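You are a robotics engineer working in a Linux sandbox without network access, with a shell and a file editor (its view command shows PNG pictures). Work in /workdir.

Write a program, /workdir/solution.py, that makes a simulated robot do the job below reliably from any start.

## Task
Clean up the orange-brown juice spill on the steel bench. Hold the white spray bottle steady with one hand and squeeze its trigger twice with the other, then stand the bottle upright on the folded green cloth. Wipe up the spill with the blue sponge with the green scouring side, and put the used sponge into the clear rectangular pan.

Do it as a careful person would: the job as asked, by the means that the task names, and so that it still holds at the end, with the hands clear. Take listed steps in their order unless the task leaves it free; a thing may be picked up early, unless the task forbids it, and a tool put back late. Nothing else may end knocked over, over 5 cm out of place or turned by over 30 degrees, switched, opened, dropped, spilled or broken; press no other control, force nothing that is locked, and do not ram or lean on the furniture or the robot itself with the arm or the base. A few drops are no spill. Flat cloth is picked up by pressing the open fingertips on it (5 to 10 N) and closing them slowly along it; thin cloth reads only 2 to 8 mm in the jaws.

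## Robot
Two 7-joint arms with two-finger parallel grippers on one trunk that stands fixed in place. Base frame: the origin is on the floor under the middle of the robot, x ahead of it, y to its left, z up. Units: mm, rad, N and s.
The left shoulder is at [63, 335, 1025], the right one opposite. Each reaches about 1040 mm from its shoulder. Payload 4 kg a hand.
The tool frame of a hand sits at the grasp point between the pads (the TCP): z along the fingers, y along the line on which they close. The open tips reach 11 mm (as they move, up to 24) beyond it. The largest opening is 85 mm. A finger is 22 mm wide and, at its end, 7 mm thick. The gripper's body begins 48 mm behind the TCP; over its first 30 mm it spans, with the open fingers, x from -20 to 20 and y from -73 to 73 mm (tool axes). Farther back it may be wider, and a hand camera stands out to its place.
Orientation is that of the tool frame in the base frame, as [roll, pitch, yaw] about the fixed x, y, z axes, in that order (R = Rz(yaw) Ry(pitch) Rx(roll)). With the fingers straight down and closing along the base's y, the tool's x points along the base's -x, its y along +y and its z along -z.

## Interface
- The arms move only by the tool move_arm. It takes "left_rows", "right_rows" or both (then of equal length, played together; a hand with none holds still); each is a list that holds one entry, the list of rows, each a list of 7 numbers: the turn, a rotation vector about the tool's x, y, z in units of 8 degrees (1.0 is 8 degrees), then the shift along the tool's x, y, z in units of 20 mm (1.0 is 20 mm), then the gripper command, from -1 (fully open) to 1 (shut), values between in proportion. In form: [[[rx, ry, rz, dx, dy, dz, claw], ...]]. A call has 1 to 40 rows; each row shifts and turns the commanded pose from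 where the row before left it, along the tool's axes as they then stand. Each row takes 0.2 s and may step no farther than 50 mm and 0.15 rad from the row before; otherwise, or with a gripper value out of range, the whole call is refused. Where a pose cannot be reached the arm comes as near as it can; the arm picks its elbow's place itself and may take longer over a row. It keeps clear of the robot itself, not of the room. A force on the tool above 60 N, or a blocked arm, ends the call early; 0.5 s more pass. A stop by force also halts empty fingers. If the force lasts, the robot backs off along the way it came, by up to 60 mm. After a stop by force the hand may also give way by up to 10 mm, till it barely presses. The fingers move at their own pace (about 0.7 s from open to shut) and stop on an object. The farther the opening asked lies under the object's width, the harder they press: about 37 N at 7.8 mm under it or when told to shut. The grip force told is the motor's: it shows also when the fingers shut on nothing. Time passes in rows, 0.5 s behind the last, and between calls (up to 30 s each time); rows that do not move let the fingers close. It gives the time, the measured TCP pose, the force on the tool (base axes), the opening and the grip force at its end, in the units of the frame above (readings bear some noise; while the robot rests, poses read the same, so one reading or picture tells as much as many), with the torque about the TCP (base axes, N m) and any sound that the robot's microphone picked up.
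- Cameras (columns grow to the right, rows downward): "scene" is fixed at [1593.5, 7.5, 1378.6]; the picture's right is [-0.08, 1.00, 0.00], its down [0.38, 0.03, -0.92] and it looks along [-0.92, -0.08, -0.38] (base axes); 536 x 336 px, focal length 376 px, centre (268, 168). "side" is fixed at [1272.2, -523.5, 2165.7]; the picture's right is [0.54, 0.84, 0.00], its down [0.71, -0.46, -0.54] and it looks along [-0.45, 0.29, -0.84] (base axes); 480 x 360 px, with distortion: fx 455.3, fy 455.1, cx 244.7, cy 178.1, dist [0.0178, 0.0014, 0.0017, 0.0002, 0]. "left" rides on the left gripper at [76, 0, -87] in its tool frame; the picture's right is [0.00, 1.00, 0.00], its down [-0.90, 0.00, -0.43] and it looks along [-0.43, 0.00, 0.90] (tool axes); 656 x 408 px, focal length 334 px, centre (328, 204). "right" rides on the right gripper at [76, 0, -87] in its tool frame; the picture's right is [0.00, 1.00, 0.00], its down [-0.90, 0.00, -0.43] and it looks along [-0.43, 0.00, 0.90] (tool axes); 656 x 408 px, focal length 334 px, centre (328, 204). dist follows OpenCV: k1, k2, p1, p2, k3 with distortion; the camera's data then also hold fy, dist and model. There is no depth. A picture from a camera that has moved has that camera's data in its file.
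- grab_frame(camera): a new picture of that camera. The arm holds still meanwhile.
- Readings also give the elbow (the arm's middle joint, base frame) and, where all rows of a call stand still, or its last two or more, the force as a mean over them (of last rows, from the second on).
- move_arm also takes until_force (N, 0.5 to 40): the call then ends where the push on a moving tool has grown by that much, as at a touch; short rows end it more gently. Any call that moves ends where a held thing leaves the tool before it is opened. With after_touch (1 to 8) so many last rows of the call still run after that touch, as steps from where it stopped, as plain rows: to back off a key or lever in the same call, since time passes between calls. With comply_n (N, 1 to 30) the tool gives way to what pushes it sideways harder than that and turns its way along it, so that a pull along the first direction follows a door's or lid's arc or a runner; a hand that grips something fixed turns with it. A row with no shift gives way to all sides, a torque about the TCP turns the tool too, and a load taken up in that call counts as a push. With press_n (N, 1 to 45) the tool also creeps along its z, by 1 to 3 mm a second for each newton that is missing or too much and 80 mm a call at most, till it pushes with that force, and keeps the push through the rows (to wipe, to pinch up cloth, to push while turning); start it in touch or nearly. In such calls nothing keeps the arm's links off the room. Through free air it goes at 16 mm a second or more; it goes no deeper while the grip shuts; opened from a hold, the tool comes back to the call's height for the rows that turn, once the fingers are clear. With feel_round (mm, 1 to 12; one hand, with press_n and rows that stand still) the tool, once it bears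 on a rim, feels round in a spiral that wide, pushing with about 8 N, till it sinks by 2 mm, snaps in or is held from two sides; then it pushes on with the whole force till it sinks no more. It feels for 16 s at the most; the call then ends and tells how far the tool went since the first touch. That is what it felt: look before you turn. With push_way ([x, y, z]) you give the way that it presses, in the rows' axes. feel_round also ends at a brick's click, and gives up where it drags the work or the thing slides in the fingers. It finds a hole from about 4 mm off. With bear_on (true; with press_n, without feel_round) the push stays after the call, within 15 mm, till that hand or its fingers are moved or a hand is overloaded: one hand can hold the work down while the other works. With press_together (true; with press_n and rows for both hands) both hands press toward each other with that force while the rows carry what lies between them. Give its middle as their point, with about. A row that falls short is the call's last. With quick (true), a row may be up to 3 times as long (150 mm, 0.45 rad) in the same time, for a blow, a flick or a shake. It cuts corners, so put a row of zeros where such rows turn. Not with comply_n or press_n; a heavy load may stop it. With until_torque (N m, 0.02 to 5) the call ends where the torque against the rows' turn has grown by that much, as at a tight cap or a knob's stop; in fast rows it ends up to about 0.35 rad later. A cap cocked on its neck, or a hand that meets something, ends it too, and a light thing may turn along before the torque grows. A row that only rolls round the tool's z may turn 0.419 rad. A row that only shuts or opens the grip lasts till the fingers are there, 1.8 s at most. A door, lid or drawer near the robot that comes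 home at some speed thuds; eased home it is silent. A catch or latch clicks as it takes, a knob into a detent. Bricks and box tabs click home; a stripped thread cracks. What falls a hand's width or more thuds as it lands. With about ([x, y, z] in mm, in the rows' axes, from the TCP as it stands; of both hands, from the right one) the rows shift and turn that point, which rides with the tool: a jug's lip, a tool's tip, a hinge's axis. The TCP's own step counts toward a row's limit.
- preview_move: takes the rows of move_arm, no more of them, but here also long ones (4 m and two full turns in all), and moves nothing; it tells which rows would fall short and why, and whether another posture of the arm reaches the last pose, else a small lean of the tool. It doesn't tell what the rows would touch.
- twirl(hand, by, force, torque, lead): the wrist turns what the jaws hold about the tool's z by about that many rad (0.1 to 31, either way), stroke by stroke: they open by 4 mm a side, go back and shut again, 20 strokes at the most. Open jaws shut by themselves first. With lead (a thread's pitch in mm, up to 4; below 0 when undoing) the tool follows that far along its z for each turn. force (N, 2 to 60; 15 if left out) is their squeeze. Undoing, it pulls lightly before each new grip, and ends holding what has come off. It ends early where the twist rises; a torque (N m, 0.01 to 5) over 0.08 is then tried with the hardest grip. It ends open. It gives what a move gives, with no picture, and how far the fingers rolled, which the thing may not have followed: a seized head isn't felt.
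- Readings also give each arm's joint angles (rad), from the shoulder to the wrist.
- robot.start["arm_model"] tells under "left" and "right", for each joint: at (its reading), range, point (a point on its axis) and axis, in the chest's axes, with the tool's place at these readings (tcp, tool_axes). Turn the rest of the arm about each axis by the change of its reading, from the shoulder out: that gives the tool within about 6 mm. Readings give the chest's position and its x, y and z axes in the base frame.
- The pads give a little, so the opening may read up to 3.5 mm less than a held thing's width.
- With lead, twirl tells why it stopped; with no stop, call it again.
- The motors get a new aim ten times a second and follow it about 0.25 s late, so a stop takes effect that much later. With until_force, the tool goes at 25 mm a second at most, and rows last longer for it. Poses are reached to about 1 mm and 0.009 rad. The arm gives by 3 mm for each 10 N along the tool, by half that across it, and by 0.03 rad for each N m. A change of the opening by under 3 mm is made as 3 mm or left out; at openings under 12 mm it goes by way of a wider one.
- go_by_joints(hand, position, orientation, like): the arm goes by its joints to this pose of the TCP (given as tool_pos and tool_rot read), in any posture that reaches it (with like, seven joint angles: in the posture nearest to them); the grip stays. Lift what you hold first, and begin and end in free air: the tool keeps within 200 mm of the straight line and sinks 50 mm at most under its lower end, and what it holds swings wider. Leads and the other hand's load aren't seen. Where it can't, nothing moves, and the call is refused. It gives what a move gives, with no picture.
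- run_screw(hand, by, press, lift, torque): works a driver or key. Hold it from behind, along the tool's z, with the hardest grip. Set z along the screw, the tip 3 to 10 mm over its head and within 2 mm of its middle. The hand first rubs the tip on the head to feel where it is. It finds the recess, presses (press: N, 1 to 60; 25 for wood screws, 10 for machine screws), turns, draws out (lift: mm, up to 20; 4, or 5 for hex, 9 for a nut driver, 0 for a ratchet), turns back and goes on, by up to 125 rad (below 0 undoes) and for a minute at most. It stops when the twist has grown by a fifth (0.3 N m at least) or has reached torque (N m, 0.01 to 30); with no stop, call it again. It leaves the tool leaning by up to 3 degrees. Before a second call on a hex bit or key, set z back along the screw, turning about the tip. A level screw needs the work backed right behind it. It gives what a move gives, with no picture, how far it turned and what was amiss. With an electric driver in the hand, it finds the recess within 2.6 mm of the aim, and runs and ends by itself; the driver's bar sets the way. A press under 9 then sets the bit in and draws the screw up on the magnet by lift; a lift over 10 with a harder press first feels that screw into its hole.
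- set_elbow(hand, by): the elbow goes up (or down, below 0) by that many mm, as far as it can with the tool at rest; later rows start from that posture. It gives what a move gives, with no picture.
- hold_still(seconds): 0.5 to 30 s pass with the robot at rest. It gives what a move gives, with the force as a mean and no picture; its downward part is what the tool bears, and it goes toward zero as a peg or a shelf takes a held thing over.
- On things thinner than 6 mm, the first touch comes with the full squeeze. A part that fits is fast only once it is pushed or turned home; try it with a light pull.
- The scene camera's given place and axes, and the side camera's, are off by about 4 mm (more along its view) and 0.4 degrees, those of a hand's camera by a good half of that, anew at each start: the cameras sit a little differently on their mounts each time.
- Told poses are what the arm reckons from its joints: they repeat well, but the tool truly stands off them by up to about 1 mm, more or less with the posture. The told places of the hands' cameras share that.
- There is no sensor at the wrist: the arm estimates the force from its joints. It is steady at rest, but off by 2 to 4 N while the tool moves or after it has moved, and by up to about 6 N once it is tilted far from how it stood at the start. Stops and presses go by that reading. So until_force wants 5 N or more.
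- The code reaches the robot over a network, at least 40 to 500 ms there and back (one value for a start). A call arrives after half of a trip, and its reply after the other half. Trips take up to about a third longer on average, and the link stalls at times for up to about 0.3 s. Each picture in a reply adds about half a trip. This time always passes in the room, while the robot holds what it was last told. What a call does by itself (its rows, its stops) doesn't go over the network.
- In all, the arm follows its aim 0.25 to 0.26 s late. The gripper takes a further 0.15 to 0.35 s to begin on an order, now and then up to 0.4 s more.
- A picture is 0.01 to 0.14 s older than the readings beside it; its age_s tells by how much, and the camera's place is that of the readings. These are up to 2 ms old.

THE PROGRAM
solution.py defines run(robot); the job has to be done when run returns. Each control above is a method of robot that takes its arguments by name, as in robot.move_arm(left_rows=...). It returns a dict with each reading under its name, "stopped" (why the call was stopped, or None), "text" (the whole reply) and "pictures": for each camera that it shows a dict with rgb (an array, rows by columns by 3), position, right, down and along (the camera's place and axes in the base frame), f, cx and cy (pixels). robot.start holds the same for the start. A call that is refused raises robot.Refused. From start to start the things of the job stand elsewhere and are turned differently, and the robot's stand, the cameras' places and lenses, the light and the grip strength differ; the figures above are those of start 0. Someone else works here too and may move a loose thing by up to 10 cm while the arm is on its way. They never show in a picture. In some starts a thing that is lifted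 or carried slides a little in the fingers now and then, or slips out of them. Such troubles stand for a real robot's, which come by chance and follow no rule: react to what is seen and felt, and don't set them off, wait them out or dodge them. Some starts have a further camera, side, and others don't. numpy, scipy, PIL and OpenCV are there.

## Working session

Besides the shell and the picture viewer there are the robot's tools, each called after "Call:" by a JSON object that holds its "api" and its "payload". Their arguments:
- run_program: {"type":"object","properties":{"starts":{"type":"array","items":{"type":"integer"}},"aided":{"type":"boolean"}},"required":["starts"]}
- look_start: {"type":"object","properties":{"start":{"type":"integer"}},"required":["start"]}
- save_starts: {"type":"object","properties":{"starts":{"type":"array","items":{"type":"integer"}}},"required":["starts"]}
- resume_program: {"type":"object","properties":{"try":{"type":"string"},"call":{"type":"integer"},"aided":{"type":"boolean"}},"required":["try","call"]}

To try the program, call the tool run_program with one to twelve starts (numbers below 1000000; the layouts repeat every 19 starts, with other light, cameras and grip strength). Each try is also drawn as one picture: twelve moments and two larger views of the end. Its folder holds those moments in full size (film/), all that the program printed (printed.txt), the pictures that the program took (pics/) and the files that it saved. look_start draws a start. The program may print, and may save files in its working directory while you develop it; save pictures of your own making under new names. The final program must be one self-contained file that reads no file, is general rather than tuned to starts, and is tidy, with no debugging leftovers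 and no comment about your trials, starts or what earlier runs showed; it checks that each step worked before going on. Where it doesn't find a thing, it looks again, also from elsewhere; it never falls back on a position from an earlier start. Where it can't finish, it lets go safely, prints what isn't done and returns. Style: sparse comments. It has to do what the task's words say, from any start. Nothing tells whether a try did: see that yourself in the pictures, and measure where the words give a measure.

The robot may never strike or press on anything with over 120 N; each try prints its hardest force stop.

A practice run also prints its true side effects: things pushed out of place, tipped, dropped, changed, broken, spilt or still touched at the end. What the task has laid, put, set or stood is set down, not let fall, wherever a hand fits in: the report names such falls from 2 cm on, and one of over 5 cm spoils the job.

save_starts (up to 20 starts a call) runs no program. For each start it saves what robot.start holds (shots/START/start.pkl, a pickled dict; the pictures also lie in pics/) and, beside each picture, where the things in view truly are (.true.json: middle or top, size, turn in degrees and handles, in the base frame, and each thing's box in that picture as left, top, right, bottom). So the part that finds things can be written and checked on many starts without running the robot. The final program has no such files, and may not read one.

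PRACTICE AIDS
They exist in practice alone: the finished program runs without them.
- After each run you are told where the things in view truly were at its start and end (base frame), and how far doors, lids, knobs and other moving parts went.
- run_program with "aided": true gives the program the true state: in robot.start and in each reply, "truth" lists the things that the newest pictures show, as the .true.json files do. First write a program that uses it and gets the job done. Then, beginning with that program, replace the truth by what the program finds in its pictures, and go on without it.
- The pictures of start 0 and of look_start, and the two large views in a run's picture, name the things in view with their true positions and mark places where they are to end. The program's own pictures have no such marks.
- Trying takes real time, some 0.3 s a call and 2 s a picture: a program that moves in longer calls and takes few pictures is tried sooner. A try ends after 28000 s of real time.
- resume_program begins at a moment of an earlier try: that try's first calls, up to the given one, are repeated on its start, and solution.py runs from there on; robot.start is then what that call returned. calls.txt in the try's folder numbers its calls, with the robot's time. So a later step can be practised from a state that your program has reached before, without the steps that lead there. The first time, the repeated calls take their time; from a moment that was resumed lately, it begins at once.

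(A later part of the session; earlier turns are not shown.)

```bash
cd /workdir && wc -l src/*.py && cat build.sh && cat src/a_geom.py && cat dev/ed.py
```

```text
  107 src/a_geom.py
  460 src/b_vision.py
  336 src/c_arm.py
  651 src/d_job.py
 1554 total
#!/bin/sh
cd /workdir
cat src/a_geom.py src/b_vision.py src/c_arm.py src/d_job.py "$@" > solution.py
"""Spray the spill, stand the bottle on the cloth, wipe up, and put the sponge into the pan.

Lengths are in mm and angles in degrees (joint angles in rad); poses are 4 x 4 matrices in the base frame.
"""
import itertools
import math
from collections import namedtuple

import cv2
import numpy as np
from scipy import ndimage
from scipy.spatial.transform import Rotation

BENCH = 800.0
UP = np.array([0.0, 0.0, 1.0])


# ---------------------------------------------------------------- geometry

def unit(v):
    return np.asarray(v, float) / np.linalg.norm(v)


def wrap(angle):
    return (angle + 180) % 360 - 180


def shift(x, y, z):
    T = np.eye(4)
    T[:3, 3] = x, y, z
    return T


def turn(axis, angle):
    T = np.eye(4)
    i, j = (axis + 1) % 3, (axis + 2) % 3
    T[i, i] = T[j, j] = math.cos(math.radians(angle))
    T[j, i] = math.sin(math.radians(angle))
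    T[i, j] = -T[j, i]
    return T


def roll(angle):
    return turn(0, angle)


def pitch(angle):
    return turn(1, angle)


def yaw(angle):
    return turn(2, angle)


def tool(x, y, z, heading, dip):
    """The tool pointing along a heading, dipped below the level, with its camera on top."""
    return shift(x, y, z) @ yaw(heading) @ pitch(dip + 90) @ yaw(180)


def raised(T, by):
    return shift(0, 0, by) @ T


def backed(T, by):
    return T @ shift(0, 0, -by)


def apply(T, points):
    return np.asarray(points, float) @ T[:3, :3].T + T[:3, 3]


def bearing(v):
    return math.degrees(math.atan2(v[1], v[0]))


def turn_between(A, B):
    return Rotation.from_matrix(A[:3, :3].T @ B[:3, :3]).as_rotvec()


def gap(A, B):
    """Distance and angle between two poses."""
    return np.linalg.norm(A[:3, 3] - B[:3, 3]), math.degrees(np.linalg.norm(turn_between(A, B)))


def in_steps(way, step, angle):
    """The poses after way[0] along straight lines through the way."""
    poses = []
    for A, B in zip(way, way[1:]):
        distance, turned = gap(A, B)
        n = max(1, math.ceil(max(distance / step, turned / angle)))
        rotvec = turn_between(A, B)
        for t in np.arange(1, n + 1) / n:
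            T = shift(*(A[:3, 3] + t * (B[:3, 3] - A[:3, 3])))
            T[:3, :3] = A[:3, :3] @ cv2.Rodrigues(t * rotvec)[0]
            poses.append(T)
    return poses


def rounded_distance(x, y, half_x, half_y, radius):
    """Signed distance to a rectangle with round corners."""
    a, b = np.abs(x) - half_x + radius, np.abs(y) - half_y + radius
    return np.hypot(np.maximum(a, 0), np.maximum(b, 0)) + np.minimum(np.maximum(a, b), 0) - radius


def ramp(value, low, high):
    return np.clip((value - low) / (high - low), 0, 1)


def sub(path, old, new, count=1):
    s=open(path).read()
    assert s.count(old)>=1, (path, old[:60])
    open(path,'w').write(s.replace(old,new) if count==0 else s.replace(old,new,count))
def between(path, a, b, new):
    s=open(path).read(); i=s.index(a); j=s.index(b,i)
    open(path,'w').write(s[:i]+new+s[j:])
a='src/a_geom.py'; b='src/b_vision.py'; c='src/c_arm.py'; d='src/d_job.py'
```

```bash
cd /workdir && cat src/b_vision.py
```

```text
# ---------------------------------------------------------------- the things

# Each thing's frame lies in the middle of its underside; the bottle's x points along its nozzle.
SPONGE = (48, 33, 32)           # half length, half width, height
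CLOTH = (82, 82, 20)
PAN = (88, 81, 100)
PAN_MOUTH, PAN_FLOOR = (74, 67), (61, 54)
PAN_BANDS = [(100, (79.5, 73, 30), 10, 0.65), (1, (62.5, 55.5, 20), 8, 0.35)]      # level, outline, half width, share
NOZZLE = np.array([58, 0, 261])
COLLAR = np.array([0, 0, 217])
WHITE, GREEN, LABEL, PRINT = 1, 2, 3, 4


def bottle_mesh():
    """The bottle as quadrangles, wound counter-clockwise from outside, and their colours."""
    faces, colours = [], []

    def loft(rings, colour, n=20):
        angles = np.linspace(0, 2 * math.pi, n + 1)
        rows = [np.column_stack([a * np.cos(angles), b * np.sin(angles), np.full(n + 1, z)]) for z, a, b in rings]
        for low, high in zip(rows, rows[1:]):
            for i in range(n):
                faces.append([low[i], low[i + 1], high[i + 1], high[i]])
                colours.append(colour(np.mean(faces[-1], 0)) if callable(colour) else colour)

    def block(outline, half, colour):
        near, far = ([(x, y, z) for x, z in outline] for y in (-half, half))
        faces.extend([near, far[::-1]] + [[near[i], near[i - 1], far[i - 1], far[i]] for i in range(4)])
        colours.extend([colour] * 6)

    def label(p):
        if abs(p[0]) > 50 or not 12 < p[2] < 88:
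            return WHITE
        return LABEL if p[1] > 0 or p[2] > 80 else PRINT

    loft([(z, 54, 29) for z in (0, 12, 80, 88, 106)], label, 16)
    loft([(106, 54, 29), (180, 14, 14), (208, 14, 14)], WHITE, 12)
    loft([(208, 14, 14), (208, 16.3, 16.3), (226, 16.3, 16.3), (226, 10.5, 10.5), (240, 10.5, 10.5)], GREEN, 10)
    block([(11, 240), (45, 250), (44, 270), (11, 269)], 12.5, WHITE)
    block([(-18, 239), (11, 240), (11, 269), (-18, 268)], 12.5, WHITE)
    block([(-39, 228), (-18, 239), (-18, 268), (-33, 262)], 12.5, WHITE)
    block([(45, 253), (58, 253), (58, 269), (45, 269)], 8, GREEN)
    block([(39, 220), (46, 220), (40, 247), (32, 245)], 7, GREEN)
    block([(39, 201), (44, 201), (46, 220), (39, 220)], 7, GREEN)
    return np.array(faces, float), np.array(colours)


BOTTLE_FACES, BOTTLE_COLOURS = bottle_mesh()
BOTTLE_MIDDLES = BOTTLE_FACES.mean(1)
BOTTLE_NORMALS = np.cross(BOTTLE_FACES[:, 2] - BOTTLE_FACES[:, 0], BOTTLE_FACES[:, 3] - BOTTLE_FACES[:, 1])


def hand_balls(opening):
    """Balls (x, y, z, radius) in the tool frame that cover the hand, its camera and the wrist."""
    finger = [(0, opening / 2 + 4, 8, 10), (0, opening / 2 + 7, -12, 13), (0, opening / 2 + 15, -34, 18),
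              (0, opening / 5 + 36, -58, 19), (0, 49, -80, 20), (58, 25, -170, 24)]
    middle = [(0, 0, -75, 30), (76, 0, -87, 24), (48, 0, -100, 16), (0, 0, -105, 42), (0, 0, -135, 42)]
    wrist = [(0, 0, z, 47) for z in (-170, -215, -260, -310)]
    return np.array(finger + [(x, -y, z, r) for x, y, z, r in finger] + middle + wrist, float)


# Edges of an open finger's pad in the tool frame, with y counted from the pad's face.
PAD_EDGES = [((11, 1.3, -24), (11, 1.3, 6)), ((11, 6.5, -24), (11, 6.5, 6)), ((11, 2, -26.5), (11, 6, -26.5)),
             ((11, 2, 7.3), (11, 6, 7.3)), ((-11, 0, -22), (-11, 0, 5)), ((-6, 0, 10.8), (6, 0, 10.8))]


def hand_outline(opening):
    """Points on the outer edges of the fingers and the palm, in the tool frame."""
    half = opening / 2
    edges = [[(11, half + 7, 21), (11, half + 9, -14), (10, half + 32, -28), (10, 68, -78)],
             [(20, half + 8, -24), (20, 38, -75), (28, 28, -92), (38, 0, -92), (38, 0, -140)]]
    points = np.vstack([np.linspace(a, b, 5) for edge in edges for a, b in zip(edge, edge[1:])])
    return np.vstack([points * (x, y, 1) for x in (1, -1) for y in (1, -1)])


def room_in_pan(points):
    """The least gap between the pan's wall or rim and points in its frame."""
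    x, y, z = points.T
    t = np.clip(z / PAN[2], 0, 1)
    half_x, half_y = (low + t * (high - low) for low, high in zip(PAN_FLOOR, PAN_MOUTH))
    inside = -rounded_distance(x, y, half_x, half_y, 24)
    return np.where(z > PAN[2], np.hypot(np.maximum(inside, 0), z - PAN[2]), inside).min()


def placed(T, balls):
    return np.column_stack([apply(T, balls[:, :3]), balls[:, 3]])


BOTTLE_BALLS = np.array([(x, 0, z, 33) for x in (-26, 0, 26) for z in (24, 60, 96)]
                        + [(0, 0, 140, 38), (0, 0, 190, 24), (-15, 0, 245, 28), (32, 0, 238, 36)], float)
SPONGE_BALLS = np.array([(x, y, 16, 22) for x in (-33, 0, 33) for y in (-18, 18)], float)


# ---------------------------------------------------------------- seeing

class View:
    """A hand camera's picture, with maps of how much each pixel looks like a colour.

    The map clear leaves out the black fingers; bench also leaves out what the balls in blinds hide.
    """

    def __init__(self, picture, hands=(), blinds=(), offset=(0, 0, 0)):
        self.axes = np.array([picture["right"], picture["down"], picture["along"]], float)
        self.origin = picture["position"] + offset @ self.axes
        self.f = picture["f"]
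        self.centre = np.array([picture["cx"], picture["cy"]]) - 0.5
        rgb = cv2.GaussianBlur(np.asarray(picture["rgb"], np.float32), (0, 0), 0.7)
        top, low = rgb.max(2), rgb.min(2)
        grey = (top - low < 0.25 * top) & (top > 70) & (top < 248)
        if grey.any():
            cast = np.median(rgb[grey] / rgb[grey].mean(1, keepdims=True), 0)
            rgb = rgb / (1 + (cast - 1) * (1 - ramp(low, 235, 252))[..., None])
        self.rgb = rgb
        r, g, b = rgb.transpose(2, 0, 1)
        top, low = rgb.max(2), rgb.min(2)
        self.green = ramp((g - np.maximum(r, b)) / (g + 15), 0.07, 0.22)
        self.blue = ramp((b - r) / (b + 15), 0.25, 0.42) * (g > r + 0.15 * (b - r))
        self.plain = ramp((top - low) / (top + 15), 0.3, 0.16) * ramp(top, 45, 75)
        self.warmth = (r - b) / (r + 15)
        self.pale = ramp(self.warmth, -0.03, -0.06) * ramp(self.warmth, -0.2, -0.15) * ramp(g, 70, 100) * (g > r)
        hue = (g - b) / np.maximum(r - b, 1)
        self.amber = ramp(hue, 0.22, 0.32) * ramp(hue, 0.8, 0.68) * ramp(r, 50, 70)
        self.juice = self.amber * ramp(self.warmth, 0.13, 0.24) * ramp(self.warmth, 0.62, 0.52)
        self.log_grey = np.log(rgb.mean(2) + 20)
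        fingers = self.cover(hands) & (top < 110) & (self.green + self.blue < 0.3)
        self.clear = np.float32(~ndimage.binary_dilation(fingers, iterations=2))
        self.bench = self.clear * ~self.cover(blinds)

    def project(self, points):
        local = (np.asarray(points, float) - self.origin) @ self.axes.T
        return self.f * local[..., :2] / np.maximum(local[..., 2:], 1) + self.centre

    def cover(self, balls):
        """The mask of pixels that the balls cover."""
        mask = np.zeros(self.green.shape, np.uint8)
        directions = np.array([unit(d) for d in itertools.product((-1, 0, 1), repeat=3) if any(d)])
        for ball in balls:
            points = ball[:3] + 1.1 * ball[3] * directions
            if ((points - self.origin) @ self.axes[2]).min() > 5:
                cv2.fillConvexPoly(mask, cv2.convexHull(self.project(points).astype(np.int32)), 1)
        return mask > 0

    def sample(self, image, points):
        uv = self.project(points).astype(np.float32)
        return cv2.remap(image, uv[..., 0], uv[..., 1], cv2.INTER_LINEAR)


def camera_offset(view, hand, opening):
    """How far a camera sits off its told place, along its own axes, judged by the edges of the open hand's pads."""
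    def sharpness(offsets):
        total = 0
        for (a, b), side in itertools.product(PAD_EDGES, (1, -1)):
            edge = apply(hand, (np.linspace(a, b, 10) + (0, opening / 2, 0)) * (1, side, 1))
            uv = view.project(edge - (offsets @ view.axes)[:, None])
            across = unit(uv[0, -1] - uv[0, 0])[::-1] * (1, -1)
            sides = [cv2.remap(view.log_grey, np.float32(uv + k * across), None, cv2.INTER_LINEAR) for k in (1, -1)]
            total = total + np.sqrt(np.abs(sides[0] - sides[1])).mean(1)
        return total / (2 * len(PAD_EDGES))

    best = np.zeros(3)
    for step, counts in ((0.7, (8, 8, 15)), (0.25, (3, 3, 6))):
        offsets = best + step * np.array(list(itertools.product(*(range(-n, n + 1) for n in counts))))
        best = offsets[sharpness(offsets).argmax()]
    return best if sharpness(best[None]) > 0.45 else np.zeros(3)


class Grid:
    """A level patch of points for drawing pictures to scale."""

    def __init__(self, x_range, y_range, z, step):
        self.step = step
        x, y = np.meshgrid(np.arange(*x_range, step), np.arange(*y_range, step), indexing="ij")
        self.points = np.stack([x, y, np.full(x.shape, z)], -1)

    @classmethod
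    def over(cls, near, z, step, reach=200):
        if near is None:
            return cls((400, 1150), (-900, 900), z, step)
        return cls((near[0] - reach, near[0] + reach), (near[1] - reach, near[1] + reach), z, step)

    def covered(self, pose, shape):
        x, y, _ = np.moveaxis(apply(np.linalg.inv(pose), self.points), -1, 0)
        return rounded_distance(x, y, *shape[:2], 6) < 5

    def worth(self, view):
        """How exactly a view places each point: near and steep views do it best."""
        rays = view.origin - self.points
        return 1e6 * (rays[..., 2] / (rays ** 2).sum(-1)) ** 2

    def fuse(self, views, colour, depth=0):
        """The mean of a colour map over the views that show each point, by their worth, and their number.

        With a depth, the colour has to show that far below the point as well.
        """
        seen = np.array([v.sample(v.bench, self.points) for v in views])
        weights = seen * [self.worth(v) for v in views]
        values = [np.min([v.sample(np.float32(getattr(v, colour)), self.points - d * UP) for d in {0, depth}], 0)
                  for v in views]
        return (weights * values).sum(0) / (weights.sum(0) + 1e-6), seen.sum(0)

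    def match(self, maps, kernels, size, angles):
        """The score and pose where the kernels (a function of x and y) fit the maps best."""
        offsets = np.arange(-(size // self.step), size // self.step + 1) * self.step
        x, y = np.meshgrid(offsets, offsets, indexing="ij")
        best = (-np.inf, None)
        for angle in angles:
            c, s = math.cos(math.radians(angle)), math.sin(math.radians(angle))
            score = sum(cv2.filter2D(m.astype(np.float32), -1, k.astype(np.float32), borderType=cv2.BORDER_CONSTANT)
                        for m, k in zip(maps, kernels(c * x + s * y, c * y - s * x)))
            peak = np.unravel_index(score.argmax(), score.shape)
            if score[peak] > best[0]:
                best = (float(score[peak]), shift(*self.points[peak][:2], BENCH) @ yaw(angle))
        return best


def share_seen(views, pose, shape):
    """How much of the upper edge of a thing some view shows."""
    edge = [(shape[0] * x, shape[1] * y, shape[2]) for x, y in itertools.product(np.linspace(-1, 1, 9), repeat=2)
            if 1 in (abs(x), abs(y))]
    return np.max([v.sample(v.bench, apply(pose, edge)[None]) for v in views], 0).mean()


def coarse_to_fine(match, near, height, size):
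    """Runs match(grid, angles) over the bench or around a place, then finely around its result."""
    _, pose = match(Grid.over(near, BENCH + height, 3, size + 130), np.arange(0, 180, 6))
    return match(Grid.over(pose[:2, 3], BENCH + height, 1, size + 15), bearing(pose[:3, 0]) + np.arange(-6, 6.1, 1.5))


def find_slab(views, shape, level, paint, near):
    """An oblong that paint(grid) fills at a level over the bench: the score (1 at best) and the pose."""
    size = int(math.hypot(*shape[:2])) + 12

    def kernels(x, y):
        d = rounded_distance(x, y, *shape[:2], 6)
        inside = ramp(d, 1, -1) * (1 + 2 * (d > -10))
        around = ramp(d, -1, 1) * (d < 10)
        return [inside / inside.sum() - around / around.sum()]

    def match(grid, angles):
        mean, seen = paint(grid)
        return grid.match([(mean - 0.4) * np.minimum(seen, 1)], kernels, size, angles)

    score, pose = coarse_to_fine(match, near, level, size)
    grid = Grid.over(pose[:2, 3], BENCH + level, 3)
    mean, seen = paint(grid)
    inside = grid.covered(pose, shape) * np.minimum(seen, 1)
    filled = (mean * inside).sum() / max(inside.sum(), 50)
    return min(score / max(share_seen(views, pose, shape), 0.5), 1.2 * filled), pose


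def find_cloth(views, near=None):
    return find_slab(views, CLOTH, CLOTH[2] / 2, lambda grid: grid.fuse(views, "green"), near)


def find_sponge(views, cloth, pan, near=None):
    """The sponge, off the cloth: green on blue, blue on green, or pale all over once the spray has wetted it."""
    def painter(top, flank):
        def paint(grid):
            mean, seen = grid.fuse(views, top, 22 * (top == flank))
            other = np.max([v.sample(np.float32(getattr(v, flank) * v.bench), grid.points) for v in views], 0)
            close = cv2.dilate(cv2.blur(other, (2, 2)), np.ones((200 // grid.step, 200 // grid.step))) > 0.5
            close |= near is not None and top == "green"
            return mean * (close | grid.covered(pan, PAN)) * ~grid.covered(cloth, CLOTH), seen
        return paint

    found = []
    for top, flank, level in [("green", "blue", 29), ("blue", "green", 20)] + [("pale", "pale", 29)] * (near is not None):
        found.append(find_slab(views, SPONGE, level, painter(top, flank), near))
        if found[-1][0] > 0.6:
            break
    return max(found, key=lambda f: f[0])


def find_pan(views, near=None):
    """The clear pan by the bands of faint edges along its rim and round its floor: the score and the pose."""
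    def edge_field(image, soft):
        a, b = np.gradient(image)
        return np.array([a * a - b * b, 2 * a * b]) / (a * a + b * b + soft * soft)

    def kernels(x, y):
        for _, outline, half_width, share in PAN_BANDS:
            d = rounded_distance(x, y, *outline)
            band = ramp(np.abs(d), half_width + 1, half_width - 1)
            flanks = (1 - band) * (np.abs(d) < half_width + 7)
            yield from share * edge_field(d, 1e-3) * (band / band.sum() - 0.7 * flanks / flanks.sum())

    def maps(grid):
        n, (rows, columns) = grid.step, grid.points.shape[:2]
        for level, *_ in PAN_BANDS:
            fine = Grid(*((low, low + n * count) for low, count in zip(grid.points[0, 0], (rows, columns))),
                        BENCH + level, 1)
            field, seen = 0, 0
            worths = np.sqrt([fine.worth(v) for v in views])
            for v, worth in zip(views, worths / worths.max(0)):
                clear, plain = (cv2.erode(v.sample(m, fine.points), np.ones((5, 5))) for m in (v.bench, v.plain))
                grey = cv2.GaussianBlur(v.sample(v.log_grey, fine.points), (0, 0), 0.8)
                field, seen = field + edge_field(grey, 0.006) * worth * clear * plain, seen + worth * clear
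            yield from (cv2.blur(f / np.maximum(seen, 1), (n, n))[::n, ::n] for f in field)

    score, pose = coarse_to_fine(lambda grid, angles: grid.match(list(maps(grid)), kernels, 112, angles), near, 0, 112)
    return score * (share_seen(views, pose, PAN) > 0.6), pose


def find_spill(views):
    """The points (x, y) of the orange-brown patch that lies flat and by itself on the bare bench, or None."""
    grid = Grid((520, 960), (-700, 700), BENCH + 1, 2)
    juice, seen = grid.fuse(views, "juice")
    plain, _ = grid.fuse(views, "plain")
    votes = sum(v.sample(np.float32(v.juice) * v.bench, grid.points) > 0.2 for v in views)
    mask = ndimage.binary_fill_holes(ndimage.binary_closing((juice > 0.4) & (seen > 0.9), iterations=2))
    labels, count = ndimage.label(ndimage.binary_opening(mask, iterations=2))
    best = (0.55, None)
    for k in range(1, count + 1):
        patch = labels == k
        area = patch.sum() * grid.step ** 2
        if 1000 < area < 25000 and (votes[patch] > 1).mean() > 0.5:
            away = ndimage.distance_transform_edt(~patch) * grid.step
            around = (away > 8) & (away < 24)
            alone = plain[around].mean() * (votes[around] == 0).mean()
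            score = alone ** 2 * juice[patch].mean() ** 0.5 * min(1, area / 2500)
            if score > best[0]:
                best = (score, grid.points[patch][:, :2])
    return best[1]


def find_traces(views, spill):
    """The points (x, y) on and near the spill that are warmer in colour than the steel around them."""
    grid = Grid.over(spill.mean(0), BENCH + 1, 1, int(np.ptp(spill, axis=0).max() / 2) + 55)
    wet = np.zeros(grid.points.shape[:2], bool)
    wet[tuple(np.round(spill - grid.points[0, 0, :2]).astype(int).T)] = True
    region = ndimage.distance_transform_edt(~wet) < 45
    votes, seen = 0, 0
    for v in views:
        clear = v.sample(v.bench, grid.points) > 0.99
        warmth = cv2.GaussianBlur(v.sample(v.warmth, grid.points), (0, 0), 1)
        steel = np.median(warmth[clear]) if clear.any() else 0
        votes = votes + clear * (warmth > steel + 0.075) * (warmth < 0.6) * (v.sample(v.amber, grid.points) > 0.3)
        seen = seen + clear
    traces = ndimage.binary_opening(region & (votes > 0) & (2 * votes >= seen), np.ones((2, 2)))
    return grid.points[traces][:, :2], (seen[wet] > 0).mean()


Crop = namedtuple("Crop", "view low zoom shape gain most")


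class BottleFit:
    """Compares drawings of the bottle near a pose with the pictures.

    A crop's gain tells what each pixel earns for each colour, and for an edge below it or beside it.
    """

    def __init__(self, views, near, scale=1.0):
        self.crops, self.scale = [], scale
        for v in views:
            depth = (apply(near, [0, 0, 170]) - v.origin) @ v.axes[2]
            if depth < 40:
                continue
            zoom, margin = scale * depth / v.f, 40 * v.f / depth
            uv = v.project(apply(near, BOTTLE_MIDDLES))
            low = np.maximum(uv.min(0) - margin, 0)
            high = np.minimum(uv.max(0) + margin, v.clear.shape[::-1])
            if (high - low).min() * zoom < 8:
                continue
            to_crop = np.array([[zoom, 0, -zoom * low[0]], [0, zoom, -zoom * low[1]]])
            size = tuple(int(n) for n in (high - low) * zoom)
            green, plain, grey, clear = (cv2.warpAffine(m, to_crop, size)
                                         for m in (v.green, v.plain, v.log_grey, v.clear))
            grey = cv2.GaussianBlur(grey, (0, 0), 1)
            slopes = np.abs([np.diff(grey, axis=axis, append=0) for axis in (0, 1)])
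            edges = 3.5 * scale * (slopes / (np.hypot(*slopes) + 0.03) - 0.2)
            colours = [0 * green, 0.25 * plain - 0.23 - 0.6 * green, 2 * green - 1, 0.5 * green - 0.1, 0.02 * plain]
            weight = cv2.erode(clear, np.ones((3, 3))).ravel() * min(1, 400 / depth)
            gain = np.reshape([*colours, *edges], (7, -1)) * weight
            most = np.outer([0, 0.02, 1, 0.22, 0.02, 1.5 * scale, 1.5 * scale], weight)
            self.crops.append(Crop(v, low, zoom, green.shape, gain, most))

    def drawings(self, pose):
        """Each crop with the places in its tables that the bottle's drawing picks."""
        for crop in self.crops:
            rays = BOTTLE_MIDDLES - apply(np.linalg.inv(pose), crop.view.origin)
            facing = np.flatnonzero((rays * BOTTLE_NORMALS).sum(1) < 0)
            order = facing[np.argsort(-(rays[facing] ** 2).sum(1))]
            corners = (crop.view.project(apply(pose, BOTTLE_FACES[order])) - crop.low) * crop.zoom
            canvas = np.zeros(crop.shape, np.uint8)
            for quad, colour in zip((np.clip(corners, -2000, 2000) * 16).astype(np.int32), BOTTLE_COLOURS[order]):
                cv2.fillConvexPoly(canvas, quad, int(colour), cv2.LINE_8, 4)
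            flat, width = canvas.ravel(), crop.shape[1]
            inside = np.flatnonzero(flat)
            yield crop, (flat[inside], inside)
            yield crop, (5, np.flatnonzero(flat[width:] != flat[:-width]))
            yield crop, (6, np.flatnonzero(flat[1:] != flat[:-1]))

    def score(self, pose):
        return sum(crop.gain[drawn].sum() for crop, drawn in self.drawings(pose))

    def quality(self, pose):
        """The score as a share of the most that the views could give."""
        return self.score(pose) / max(sum(crop.most[drawn].sum() for crop, drawn in self.drawings(pose)),
                                      1200 * self.scale ** 2)

    def refine(self, pose, moves, steps):
        best = self.score(pose)
        for step in steps:
            for _ in range(8):
                before = best
                for move, sign in itertools.product(moves, (1, -1)):
                    trial = move(pose, sign * step)
                    score = self.score(trial)
                    if score > best:
                        best, pose = score, trial
                if best == before:
                    break
        return pose


ON_BENCH = [lambda T, d: shift(d, 0, 0) @ T, lambda T, d: shift(0, d, 0) @ T,
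            lambda T, d: shift(*apply(T, COLLAR)) @ yaw(d * (1 if T[2, 2] > 0.5 else 0.4)) @ shift(*-apply(T, COLLAR)) @ T]
IN_HAND = [lambda T, d: T @ shift(d, 0, 0), lambda T, d: T @ shift(0, 0, d),
           lambda T, d: T @ shift(*COLLAR) @ pitch(d / 2) @ shift(*-COLLAR)]


def refit_bottle(views, pose, moves, steps=(4, 2, 1, 0.5)):
    fit = BottleFit(views, pose)
    pose = fit.refine(pose, moves, steps)
    return fit.quality(pose), pose


def refit_best(views, guesses, moves):
    """The quality and pose of the best fit that one of the guesses (score, pose) leads to."""
    best = (-np.inf, None)
    for _, pose in sorted(guesses, key=lambda g: -g[0])[:10]:
        fit = BottleFit(views, pose, 0.4)
        pose = fit.refine(pose, moves, (12, 6, 3))
        best = max(best, (fit.score(pose), pose), key=lambda f: f[0])
    return (0, None) if best[1] is None else refit_bottle(views, best[1], moves)


def find_bottle(views, rests, near=None):
    """Tries each way of resting at the places where the views agree on something green at the collar's height."""
    found = []
    for rest in rests:
        collar = apply(rest, COLLAR)
        grid = Grid.over(near, collar[2], 4, 260)
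        seen = sum(v.sample(v.clear, grid.points) for v in views)
        hint = sum(v.sample(cv2.dilate(v.green, np.ones((5, 5))), grid.points) for v in views) / np.sqrt(seen + 0.5)
        hint = ndimage.gaussian_filter(hint, 1.5) - ndimage.gaussian_filter(hint, 9)
        peaks = np.argwhere((hint == ndimage.maximum_filter(hint, 7)) & (hint > 0.05))
        for i, j in sorted(peaks, key=lambda p: -hint[tuple(p)])[:16]:
            poses = [shift(*grid.points[i, j]) @ yaw(a) @ shift(*-collar) @ rest for a in range(0, 360, 20)]
            fits = [BottleFit(views, p, 0.4) for p in (poses[:1] if rest[2, 2] > 0.5 else poses)]
            found += [(fit.score(p), p) for fit, p in zip(itertools.cycle(fits), poses)]
    return refit_best(views, found, ON_BENCH)


def find_held_bottle(views, hand, pose):
    """Tries the ways in which the bottle may have slid and pivoted between the fingers."""
    poses = [hand @ pitch(angle) @ np.linalg.inv(hand) @ pose @ shift(0, 0, -slid)
             for angle in range(-60, 61, 12) for slid in (0, 20, 40)]
    return refit_best(views, [(BottleFit(views, p, 0.4).score(p), p) for p in poses], IN_HAND)
```

```bash
cd /workdir && cat src/c_arm.py
```

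```text
# ---------------------------------------------------------------- the arms

Box = namedtuple("Box", "pose low high")
Plan = namedtuple("Plan", "cost way joints note")
ROOM = [Box(np.eye(4), (480, -2000, 0), (2000, 2000, BENCH)), Box(np.eye(4), (-150, -500, 0), (200, 500, 760)),
        Box(np.eye(4), (-85, -35, 0), (-20, 35, 2000))]
CLUTTER = Box(np.eye(4), (520, -2000, 0), (2000, 2000, BENCH + 100))


class Trouble(Exception):
    """A step did not work."""


class Refusal(Trouble):
    """The robot did not take a call."""


def box_of(pose, shape):
    return Box(pose, (-shape[0], -shape[1], 0), shape)


def boxes_of_bottle(pose):
    return [Box(pose, (-54, -29, 0), (54, 29, 125)), Box(pose, (-42, -22, 125), (58, 22, 271))]


def clearance(points, radii, boxes, balls=()):
    """The least gap between the obstacles and balls at points[..., n, 3]."""
    least = np.full(points.shape[:-1], np.inf)
    for box in boxes:
        local = apply(np.linalg.inv(box.pose), points)
        out = np.maximum(box.low - local, local - box.high)
        least = np.minimum(least, np.linalg.norm(np.maximum(out, 0), axis=-1) + np.minimum(out.max(-1), 0))
    for ball in balls:
        least = np.minimum(least, np.linalg.norm(points - ball[:3], axis=-1) - ball[3])
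    return (least - radii).min(-1)


def zyz_angles(M):
    a, b, c = math.atan2(M[1, 2], M[0, 2]), math.acos(np.clip(M[2, 2], -1, 1)), math.atan2(M[2, 1], -M[2, 0])
    return (a, b, c), (a - math.copysign(math.pi, a), -b, c - math.copysign(math.pi, c))


class Chain:
    """An arm's kinematics, for many postures at once."""

    LINK_RADII = np.array([55, 55, 55, 55, 50, 50, 50])

    def __init__(self, start, side):
        model = start["arm_model"][side]
        axes, origin = np.array(start["chest axes"]).T, np.array(start["chest position"])
        self.at = np.array(model["at"])
        self.low, self.high = np.array(model["range"]).T
        self.points = np.array(model["point"]) @ axes.T + origin
        self.axes = np.array([unit(axes @ a) for a in model["axis"]])
        self.tcp = axes @ model["tcp"] + origin
        self.rot = Rotation.from_matrix(axes @ np.array(model["tool_axes"]).T).as_matrix()
        self.skews = [np.cross(np.eye(3), a) for a in self.axes]
        tcp, _, P, A = (v[0] for v in self.forward(np.zeros((1, 7))))
        self.signs = np.sign(A.sum(1))
        self.shoulder = P[1]
        self.upper, self.fore, self.hand = np.diff([P[1, 2], P[3, 2], P[5, 2], tcp[2]])
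        self.most_leverage = 1760       # at which the shoulder still lifts the full bottle

    def forward(self, q):
        """The tool's place and axes, and each joint's point and axis."""
        R, t = np.tile(np.eye(3), (len(q), 1, 1)), np.zeros((len(q), 3))
        P, A = np.empty((len(q), 7, 3)), np.empty((len(q), 7, 3))
        for i, K in enumerate(self.skews):
            d = (q[:, i] - self.at[i])[:, None, None]
            P[:, i], A[:, i] = R @ self.points[i] + t, R @ self.axes[i]
            R = R @ (np.eye(3) + np.sin(d) * K + (1 - np.cos(d)) * (K @ K))
            t = P[:, i] - R @ self.points[i]
        return R @ self.tcp + t, R @ self.rot, P, A

    def links(self, q):
        """Points along the upper arm and the forearm."""
        P = self.forward(q)[2]
        return np.stack([P[:, i] + t * (P[:, i + 2] - P[:, i]) for i in (1, 3) for t in (0.25, 0.5, 0.75, 1)], 1)[:, :7]

    def toward(self, q, T):
        """One least-motion step toward a pose, as the arm's own control takes it, and the error before it."""
        tcp, rot, P, A = self.forward(q)
        J = np.concatenate([np.cross(A, tcp[:, None] - P) / 1000, A], 2)
        E = T[:3, :3] @ rot.transpose(0, 2, 1)
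        error = np.hstack([(T[:3, 3] - tcp) / 1000, (E[:, [2, 0, 1], [1, 2, 0]] - E[:, [1, 2, 0], [2, 0, 1]]) / 2])
        w = np.linalg.solve(J.transpose(0, 2, 1) @ J + 1e-5 * np.eye(6), error[..., None])
        return q + (J @ w)[..., 0], np.linalg.norm(error, axis=1)

    def limbs(self, T):
        """The directions of the upper arm and the forearm for raised elbows that bring the tool to a pose."""
        wrist = T[:3, 3] - self.hand * T[:3, 2] - self.shoulder
        d, v = np.linalg.norm(wrist), unit(wrist)
        along = (self.upper ** 2 - self.fore ** 2 + d * d) / (2 * d)
        high, across = unit(UP - v * v[2]), math.sqrt(max(self.upper ** 2 - along ** 2, 1))
        swivel = np.radians(np.arange(-60, 61, 15))[:, None]
        elbows = v * along + across * (np.cos(swivel) * high + np.sin(swivel) * np.cross(v, high))
        return elbows / self.upper, (wrist - elbows) / self.fore

    def leverage(self, upper, fore, hand):
        """The summed lever arms of elbow, wrist and tool about the shoulder, from the limbs' directions."""
        outward = upper[..., :2] / np.linalg.norm(upper[..., :2], axis=-1, keepdims=True)
        return ((3 * self.upper * upper + 2 * self.fore * fore + self.hand * hand)[..., :2] * outward).sum(-1)

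    def leverage_at(self, q):
        tcp, _, P, _ = self.forward(q)
        return self.leverage((P[:, 3] - P[:, 1]) / self.upper, (P[:, 5] - P[:, 3]) / self.fore, (tcp - P[:, 5]) / self.hand)

    def strain(self, T, heavy=False):
        """A quick measure of how near a pose lies to the arm's limits; infinite beyond them."""
        stretch = np.linalg.norm(T[:3, 3] - self.hand * T[:3, 2] - self.shoulder) / (self.upper + self.fore)
        if not 0.36 < stretch < 0.992:
            return np.inf
        upper, fore = self.limbs(T)
        bend = math.acos(min((fore @ T[:3, 2]).max(), 1))
        spare = self.most_leverage - self.leverage(upper, fore, T[:3, 2])[2:-2].min() if heavy else np.inf
        if bend > 1.9 or spare < 0:
            return np.inf
        return 2 * (ramp(stretch, 0.93, 0.99) + ramp(stretch, 0.5, 0.36) + ramp(spare, 100, 0)) + 3 * ramp(bend, 1.45, 1.9)

    def slack(self, q):
        return np.minimum(q - self.low, self.high - q).min(-1)

    def postures(self, T):
        """Postures with the elbow up that reach a pose."""
        found = []
        for u, f in zip(*self.limbs(T)):
            n = unit(np.cross(u, f))
            upper, fore = (np.column_stack([np.cross(n, w), n, w]) for w in (u, f))
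            for a, b in itertools.product(zyz_angles(upper), zyz_angles(fore.T @ T[:3, :3] @ np.diag([-1, -1, 1]))):
                found.append(np.array([*a, math.acos(min(u @ f, 1)), *b]) * self.signs)
        q = np.array(found)
        for _ in range(5):
            q, error = self.toward(q, T)
        return q[(error < 2e-3) & (self.slack(q) > 0.1)]

    def track(self, q, poses):
        """The joint paths on which the postures would follow the poses, and their worst errors."""
        path, worst = [q], np.zeros(len(q))
        for T in poses:
            for _ in range(3):
                q, error = self.toward(q, T)
            worst = np.maximum(worst, error)
            path.append(q)
        return np.stack(path, 1), worst


class Link:
    """The robot and its latest readings."""

    def __init__(self, robot):
        self.robot, self.readings = robot, robot.start

    def call(self, name, **arguments):
        try:
            reply = getattr(self.robot, name)(**arguments)
        except self.robot.Refused as refusal:
            raise Refusal(f"{name} was refused: {refusal}") from refusal
        self.readings = {**self.readings, **reply}
        return reply


class Arm:
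    def __init__(self, link, side):
        self.link, self.side, self.other = link, side, None
        self.chain = Chain(link.readings, side)
        self.out = 1 if side == "left" else -1
        self.claw = -1.0
        self.held = self.hold = self.width = None       # what it holds, its pose in the tool frame, its width

    def read(self, name):
        return self.link.readings[f"{self.side}_{name}"]

    @property
    def pose(self):
        T = shift(*self.read("tool_pos"))
        T[:3, :3] = Rotation.from_euler("xyz", self.read("tool_rot")).as_matrix()
        return T

    @property
    def joints(self):
        return np.array(self.read("joint angles"))

    @property
    def opening(self):
        return self.read("gripper_width")

    def balls(self):
        """Balls that cover the arm and its hand as they stand."""
        links = np.column_stack([self.chain.links(self.joints[None])[0], Chain.LINK_RADII])
        return np.vstack([placed(self.pose, hand_balls(self.opening)), links])

    def play(self, rows, **options):
        """Runs rows; returns why they were stopped, or None."""
        for i in range(0, len(rows), 40):
            chunk = [[float(v) for v in row] for row in rows[i:i + 40]]
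            stopped = self.link.call("move_arm", **{f"{self.side}_rows": [chunk]}, **options)["stopped"]
            if stopped:
                return stopped
        return None

    def follow(self, way, step=35, angle=6, **options):
        """Goes along straight lines through the way; returns why it was stopped, or None."""
        poses = [self.pose]
        poses += in_steps(poses + list(way), step, angle)
        rows = [[*np.degrees(turn_between(A, B)) / 8, *(np.linalg.inv(A) @ B)[:3, 3] / 20, self.claw]
                for A, B in zip(poses, poses[1:])]
        return self.play(rows, **options)

    def move(self, *way, **options):
        stopped = self.follow(way, **options)
        distance, angle = gap(self.pose, way[-1])
        if not stopped and (distance > 3 or angle > 2):
            stopped = self.follow(way[-1:], **options)
            distance, angle = gap(self.pose, way[-1])
        if stopped or distance > 8 or angle > 4:
            raise Trouble(f"the {self.side} hand did not arrive: {stopped or 'it fell short'}")

    def grip(self, opening):
        self.claw = float(np.clip(1 - 2 * opening / 85, -1, 1))
        self.play([[0, 0, 0, 0, 0, 0, self.claw]])

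    def effort(self, way, boxes, opening=85, heavy=False):
        """A quick measure of how awkward poses are; infinite where the hand cannot get to them."""
        strain = 0
        for T in way:
            strain = max(strain, self.chain.strain(T, heavy))
            if np.isinf(strain):
                return strain
        hand = hand_balls(opening)
        room = clearance(np.array([apply(T, hand[:, :3]) for T in way]), hand[:, 3], ROOM[1:] + boxes).min()
        return strain + 2 * ramp(room, 25, 0) if room > 0 else np.inf

    def plan(self, choices, boxes, opening=None, here=False, heavy=False):
        """The cheapest of the choices (cost, way, note) with a posture to begin it in, or None.

        With here, the way is joined from the present pose and posture.
        """
        hand = hand_balls(self.opening if opening is None else opening)
        others = self.other.balls()
        best = None
        for base, way, note in sorted(choices, key=lambda c: c[0])[:40]:
            if best and base >= best.cost - 0.5:
                break
            if np.isinf(base) or any(np.isinf(self.chain.strain(T)) for T in way):
                continue
            poses = [self.pose if here else way[0]]
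            poses += in_steps(poses + list(way), 30, 5)
            points = np.array([apply(T, hand[:, :3]) for T in poses[1:]])
            room = clearance(points, hand[:, 3], ROOM[1:] + boxes, others).min()
            q = self.joints[None] if here else self.chain.postures(way[0])
            if room < 0 or not len(q):
                continue
            path, error = self.chain.track(q, poses[1:])
            links = self.chain.links(path.reshape(-1, 7)).reshape(len(q), -1, 7, 3)
            link_room = clearance(links, Chain.LINK_RADII, ROOM + boxes, others).min(1)
            slack = self.chain.slack(path[:, 1:]).min(1)
            jerk = np.abs(np.diff(path, axis=1)).max((1, 2))
            elbow = links[:, :, 3]
            cost = (base + 2 * ramp(room, 20, 0) + 2 * ramp(link_room, 70, 0) + 4 * ramp(slack, 0.45, 0)
                    + 5 * np.maximum(jerk - 0.15, 0) + ramp(elbow[..., 2].min(1), 1200, 1000)
                    + ramp((self.out * elbow[..., 1]).min(1), 200, 0) + 0.15 * np.abs(q - self.joints).sum(1))
            if heavy:
                spare = self.chain.most_leverage - self.chain.leverage_at(path.reshape(-1, 7)).reshape(len(q), -1)[:, 1:].max(1)
                cost += np.where(spare > 0, ramp(spare, 60, 0), np.inf)
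            cost[(error > 0.02) | (slack < 0.06) | (jerk > 0.5) | (link_room < 5)] = np.inf
            if cost.min() < (best.cost if best else np.inf):
                best = Plan(cost.min(), list(way), None if here else q[cost.argmin()], note)
        return best

    def joint_room(self, postures, boxes):
        """The gap to the obstacles at each of the postures."""
        hand = hand_balls(self.opening)
        tcp, rot = self.chain.forward(postures)[:2]
        points = np.hstack([hand[:, :3] @ rot.transpose(0, 2, 1) + tcp[:, None], self.chain.links(postures)])
        return clearance(points, np.r_[hand[:, 3], Chain.LINK_RADII], ROOM + boxes + [CLUTTER], self.other.balls())

    def joint_route(self, goal, boxes):
        """Postures that lead to the goal through free air; detours raise the upper arm and straighten the elbow."""
        start = self.joints
        wanted = min(45, self.joint_room(np.array([start, goal]), boxes).min() - 2)

        def lifted(q, by, open_by):
            return q - np.array([0, by * np.sign(math.cos(q[2])), 0, open_by, 0, 0, 0])

        routes = [[goal]]
        for by, open_by in ((0.15, 0), (0.3, 0), (0.15, 0.3), (0.5, 0), (0.4, 0.4), (0, -0.5), (0.5, -0.4)):
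            routes += [[lifted((start + goal) / 2, by, open_by), goal],
                       [lifted(start, by, open_by), lifted(goal, by, open_by), goal]]
        best = (-np.inf, None)
        for route in routes:
            if self.chain.slack(np.array(route)).min() > 0.05:
                path = np.vstack([np.linspace(a, b, 30) for a, b in zip([start] + route, route)])
                room = self.joint_room(path, boxes).min()
                if room >= wanted:
                    return route
                best = max(best, (room, route), key=lambda r: r[0])
        if best[0] < 10:
            raise Trouble(f"there is no free way for the {self.side} arm")
        return best[1]

    def hop(self, goal, splits=5):
        """Goes to a posture, in pieces so short that the robot takes them and the tool keeps near a straight line."""
        path = np.linspace(self.joints, goal, 11)
        tcp, rot = self.chain.forward(path)[:2]
        line = np.linspace(tcp[0], tcp[-1], 11)
        if not splits or (np.linalg.norm(tcp - line, axis=1).max() < 110 and tcp[:, 2].min() > line[:, 2].min() - 30):
            try:
                reply = self.link.call("go_by_joints", hand=self.side, position=tcp[-1].tolist(), like=goal.tolist(),
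                                       orientation=Rotation.from_matrix(rot[-1]).as_euler("xyz").tolist())
                if reply["stopped"]:
                    raise Trouble(f"the {self.side} arm was stopped: {reply['stopped']}")
                return
            except Refusal:
                if not splits:
                    raise
        self.hop(max(path[[5, 4, 6, 3, 7]], key=lambda q: min(*np.abs(q[[1, 5]]), 0.3)), splits - 1)
        self.hop(goal, splits - 1)

    def begin(self, plan, boxes):
        """Goes to the plan's first pose, in its posture."""
        if plan.joints is None:
            self.move(plan.way[0])
        else:
            for q in self.joint_route(plan.joints, boxes):
                self.hop(q)

    def go(self, choices, boxes):
        """Goes through free air to the best of the poses (cost, pose)."""
        choices = [(cost, [T], None) for cost, T in choices]
        plan, straight = self.plan(choices, boxes), self.plan(choices, boxes, here=True)
        if straight and (not plan or straight.cost < plan.cost + 1.5):
            plan = straight
        if not plan:
            raise Trouble(f"the {self.side} hand cannot get where it should")
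        self.begin(plan, boxes)
```

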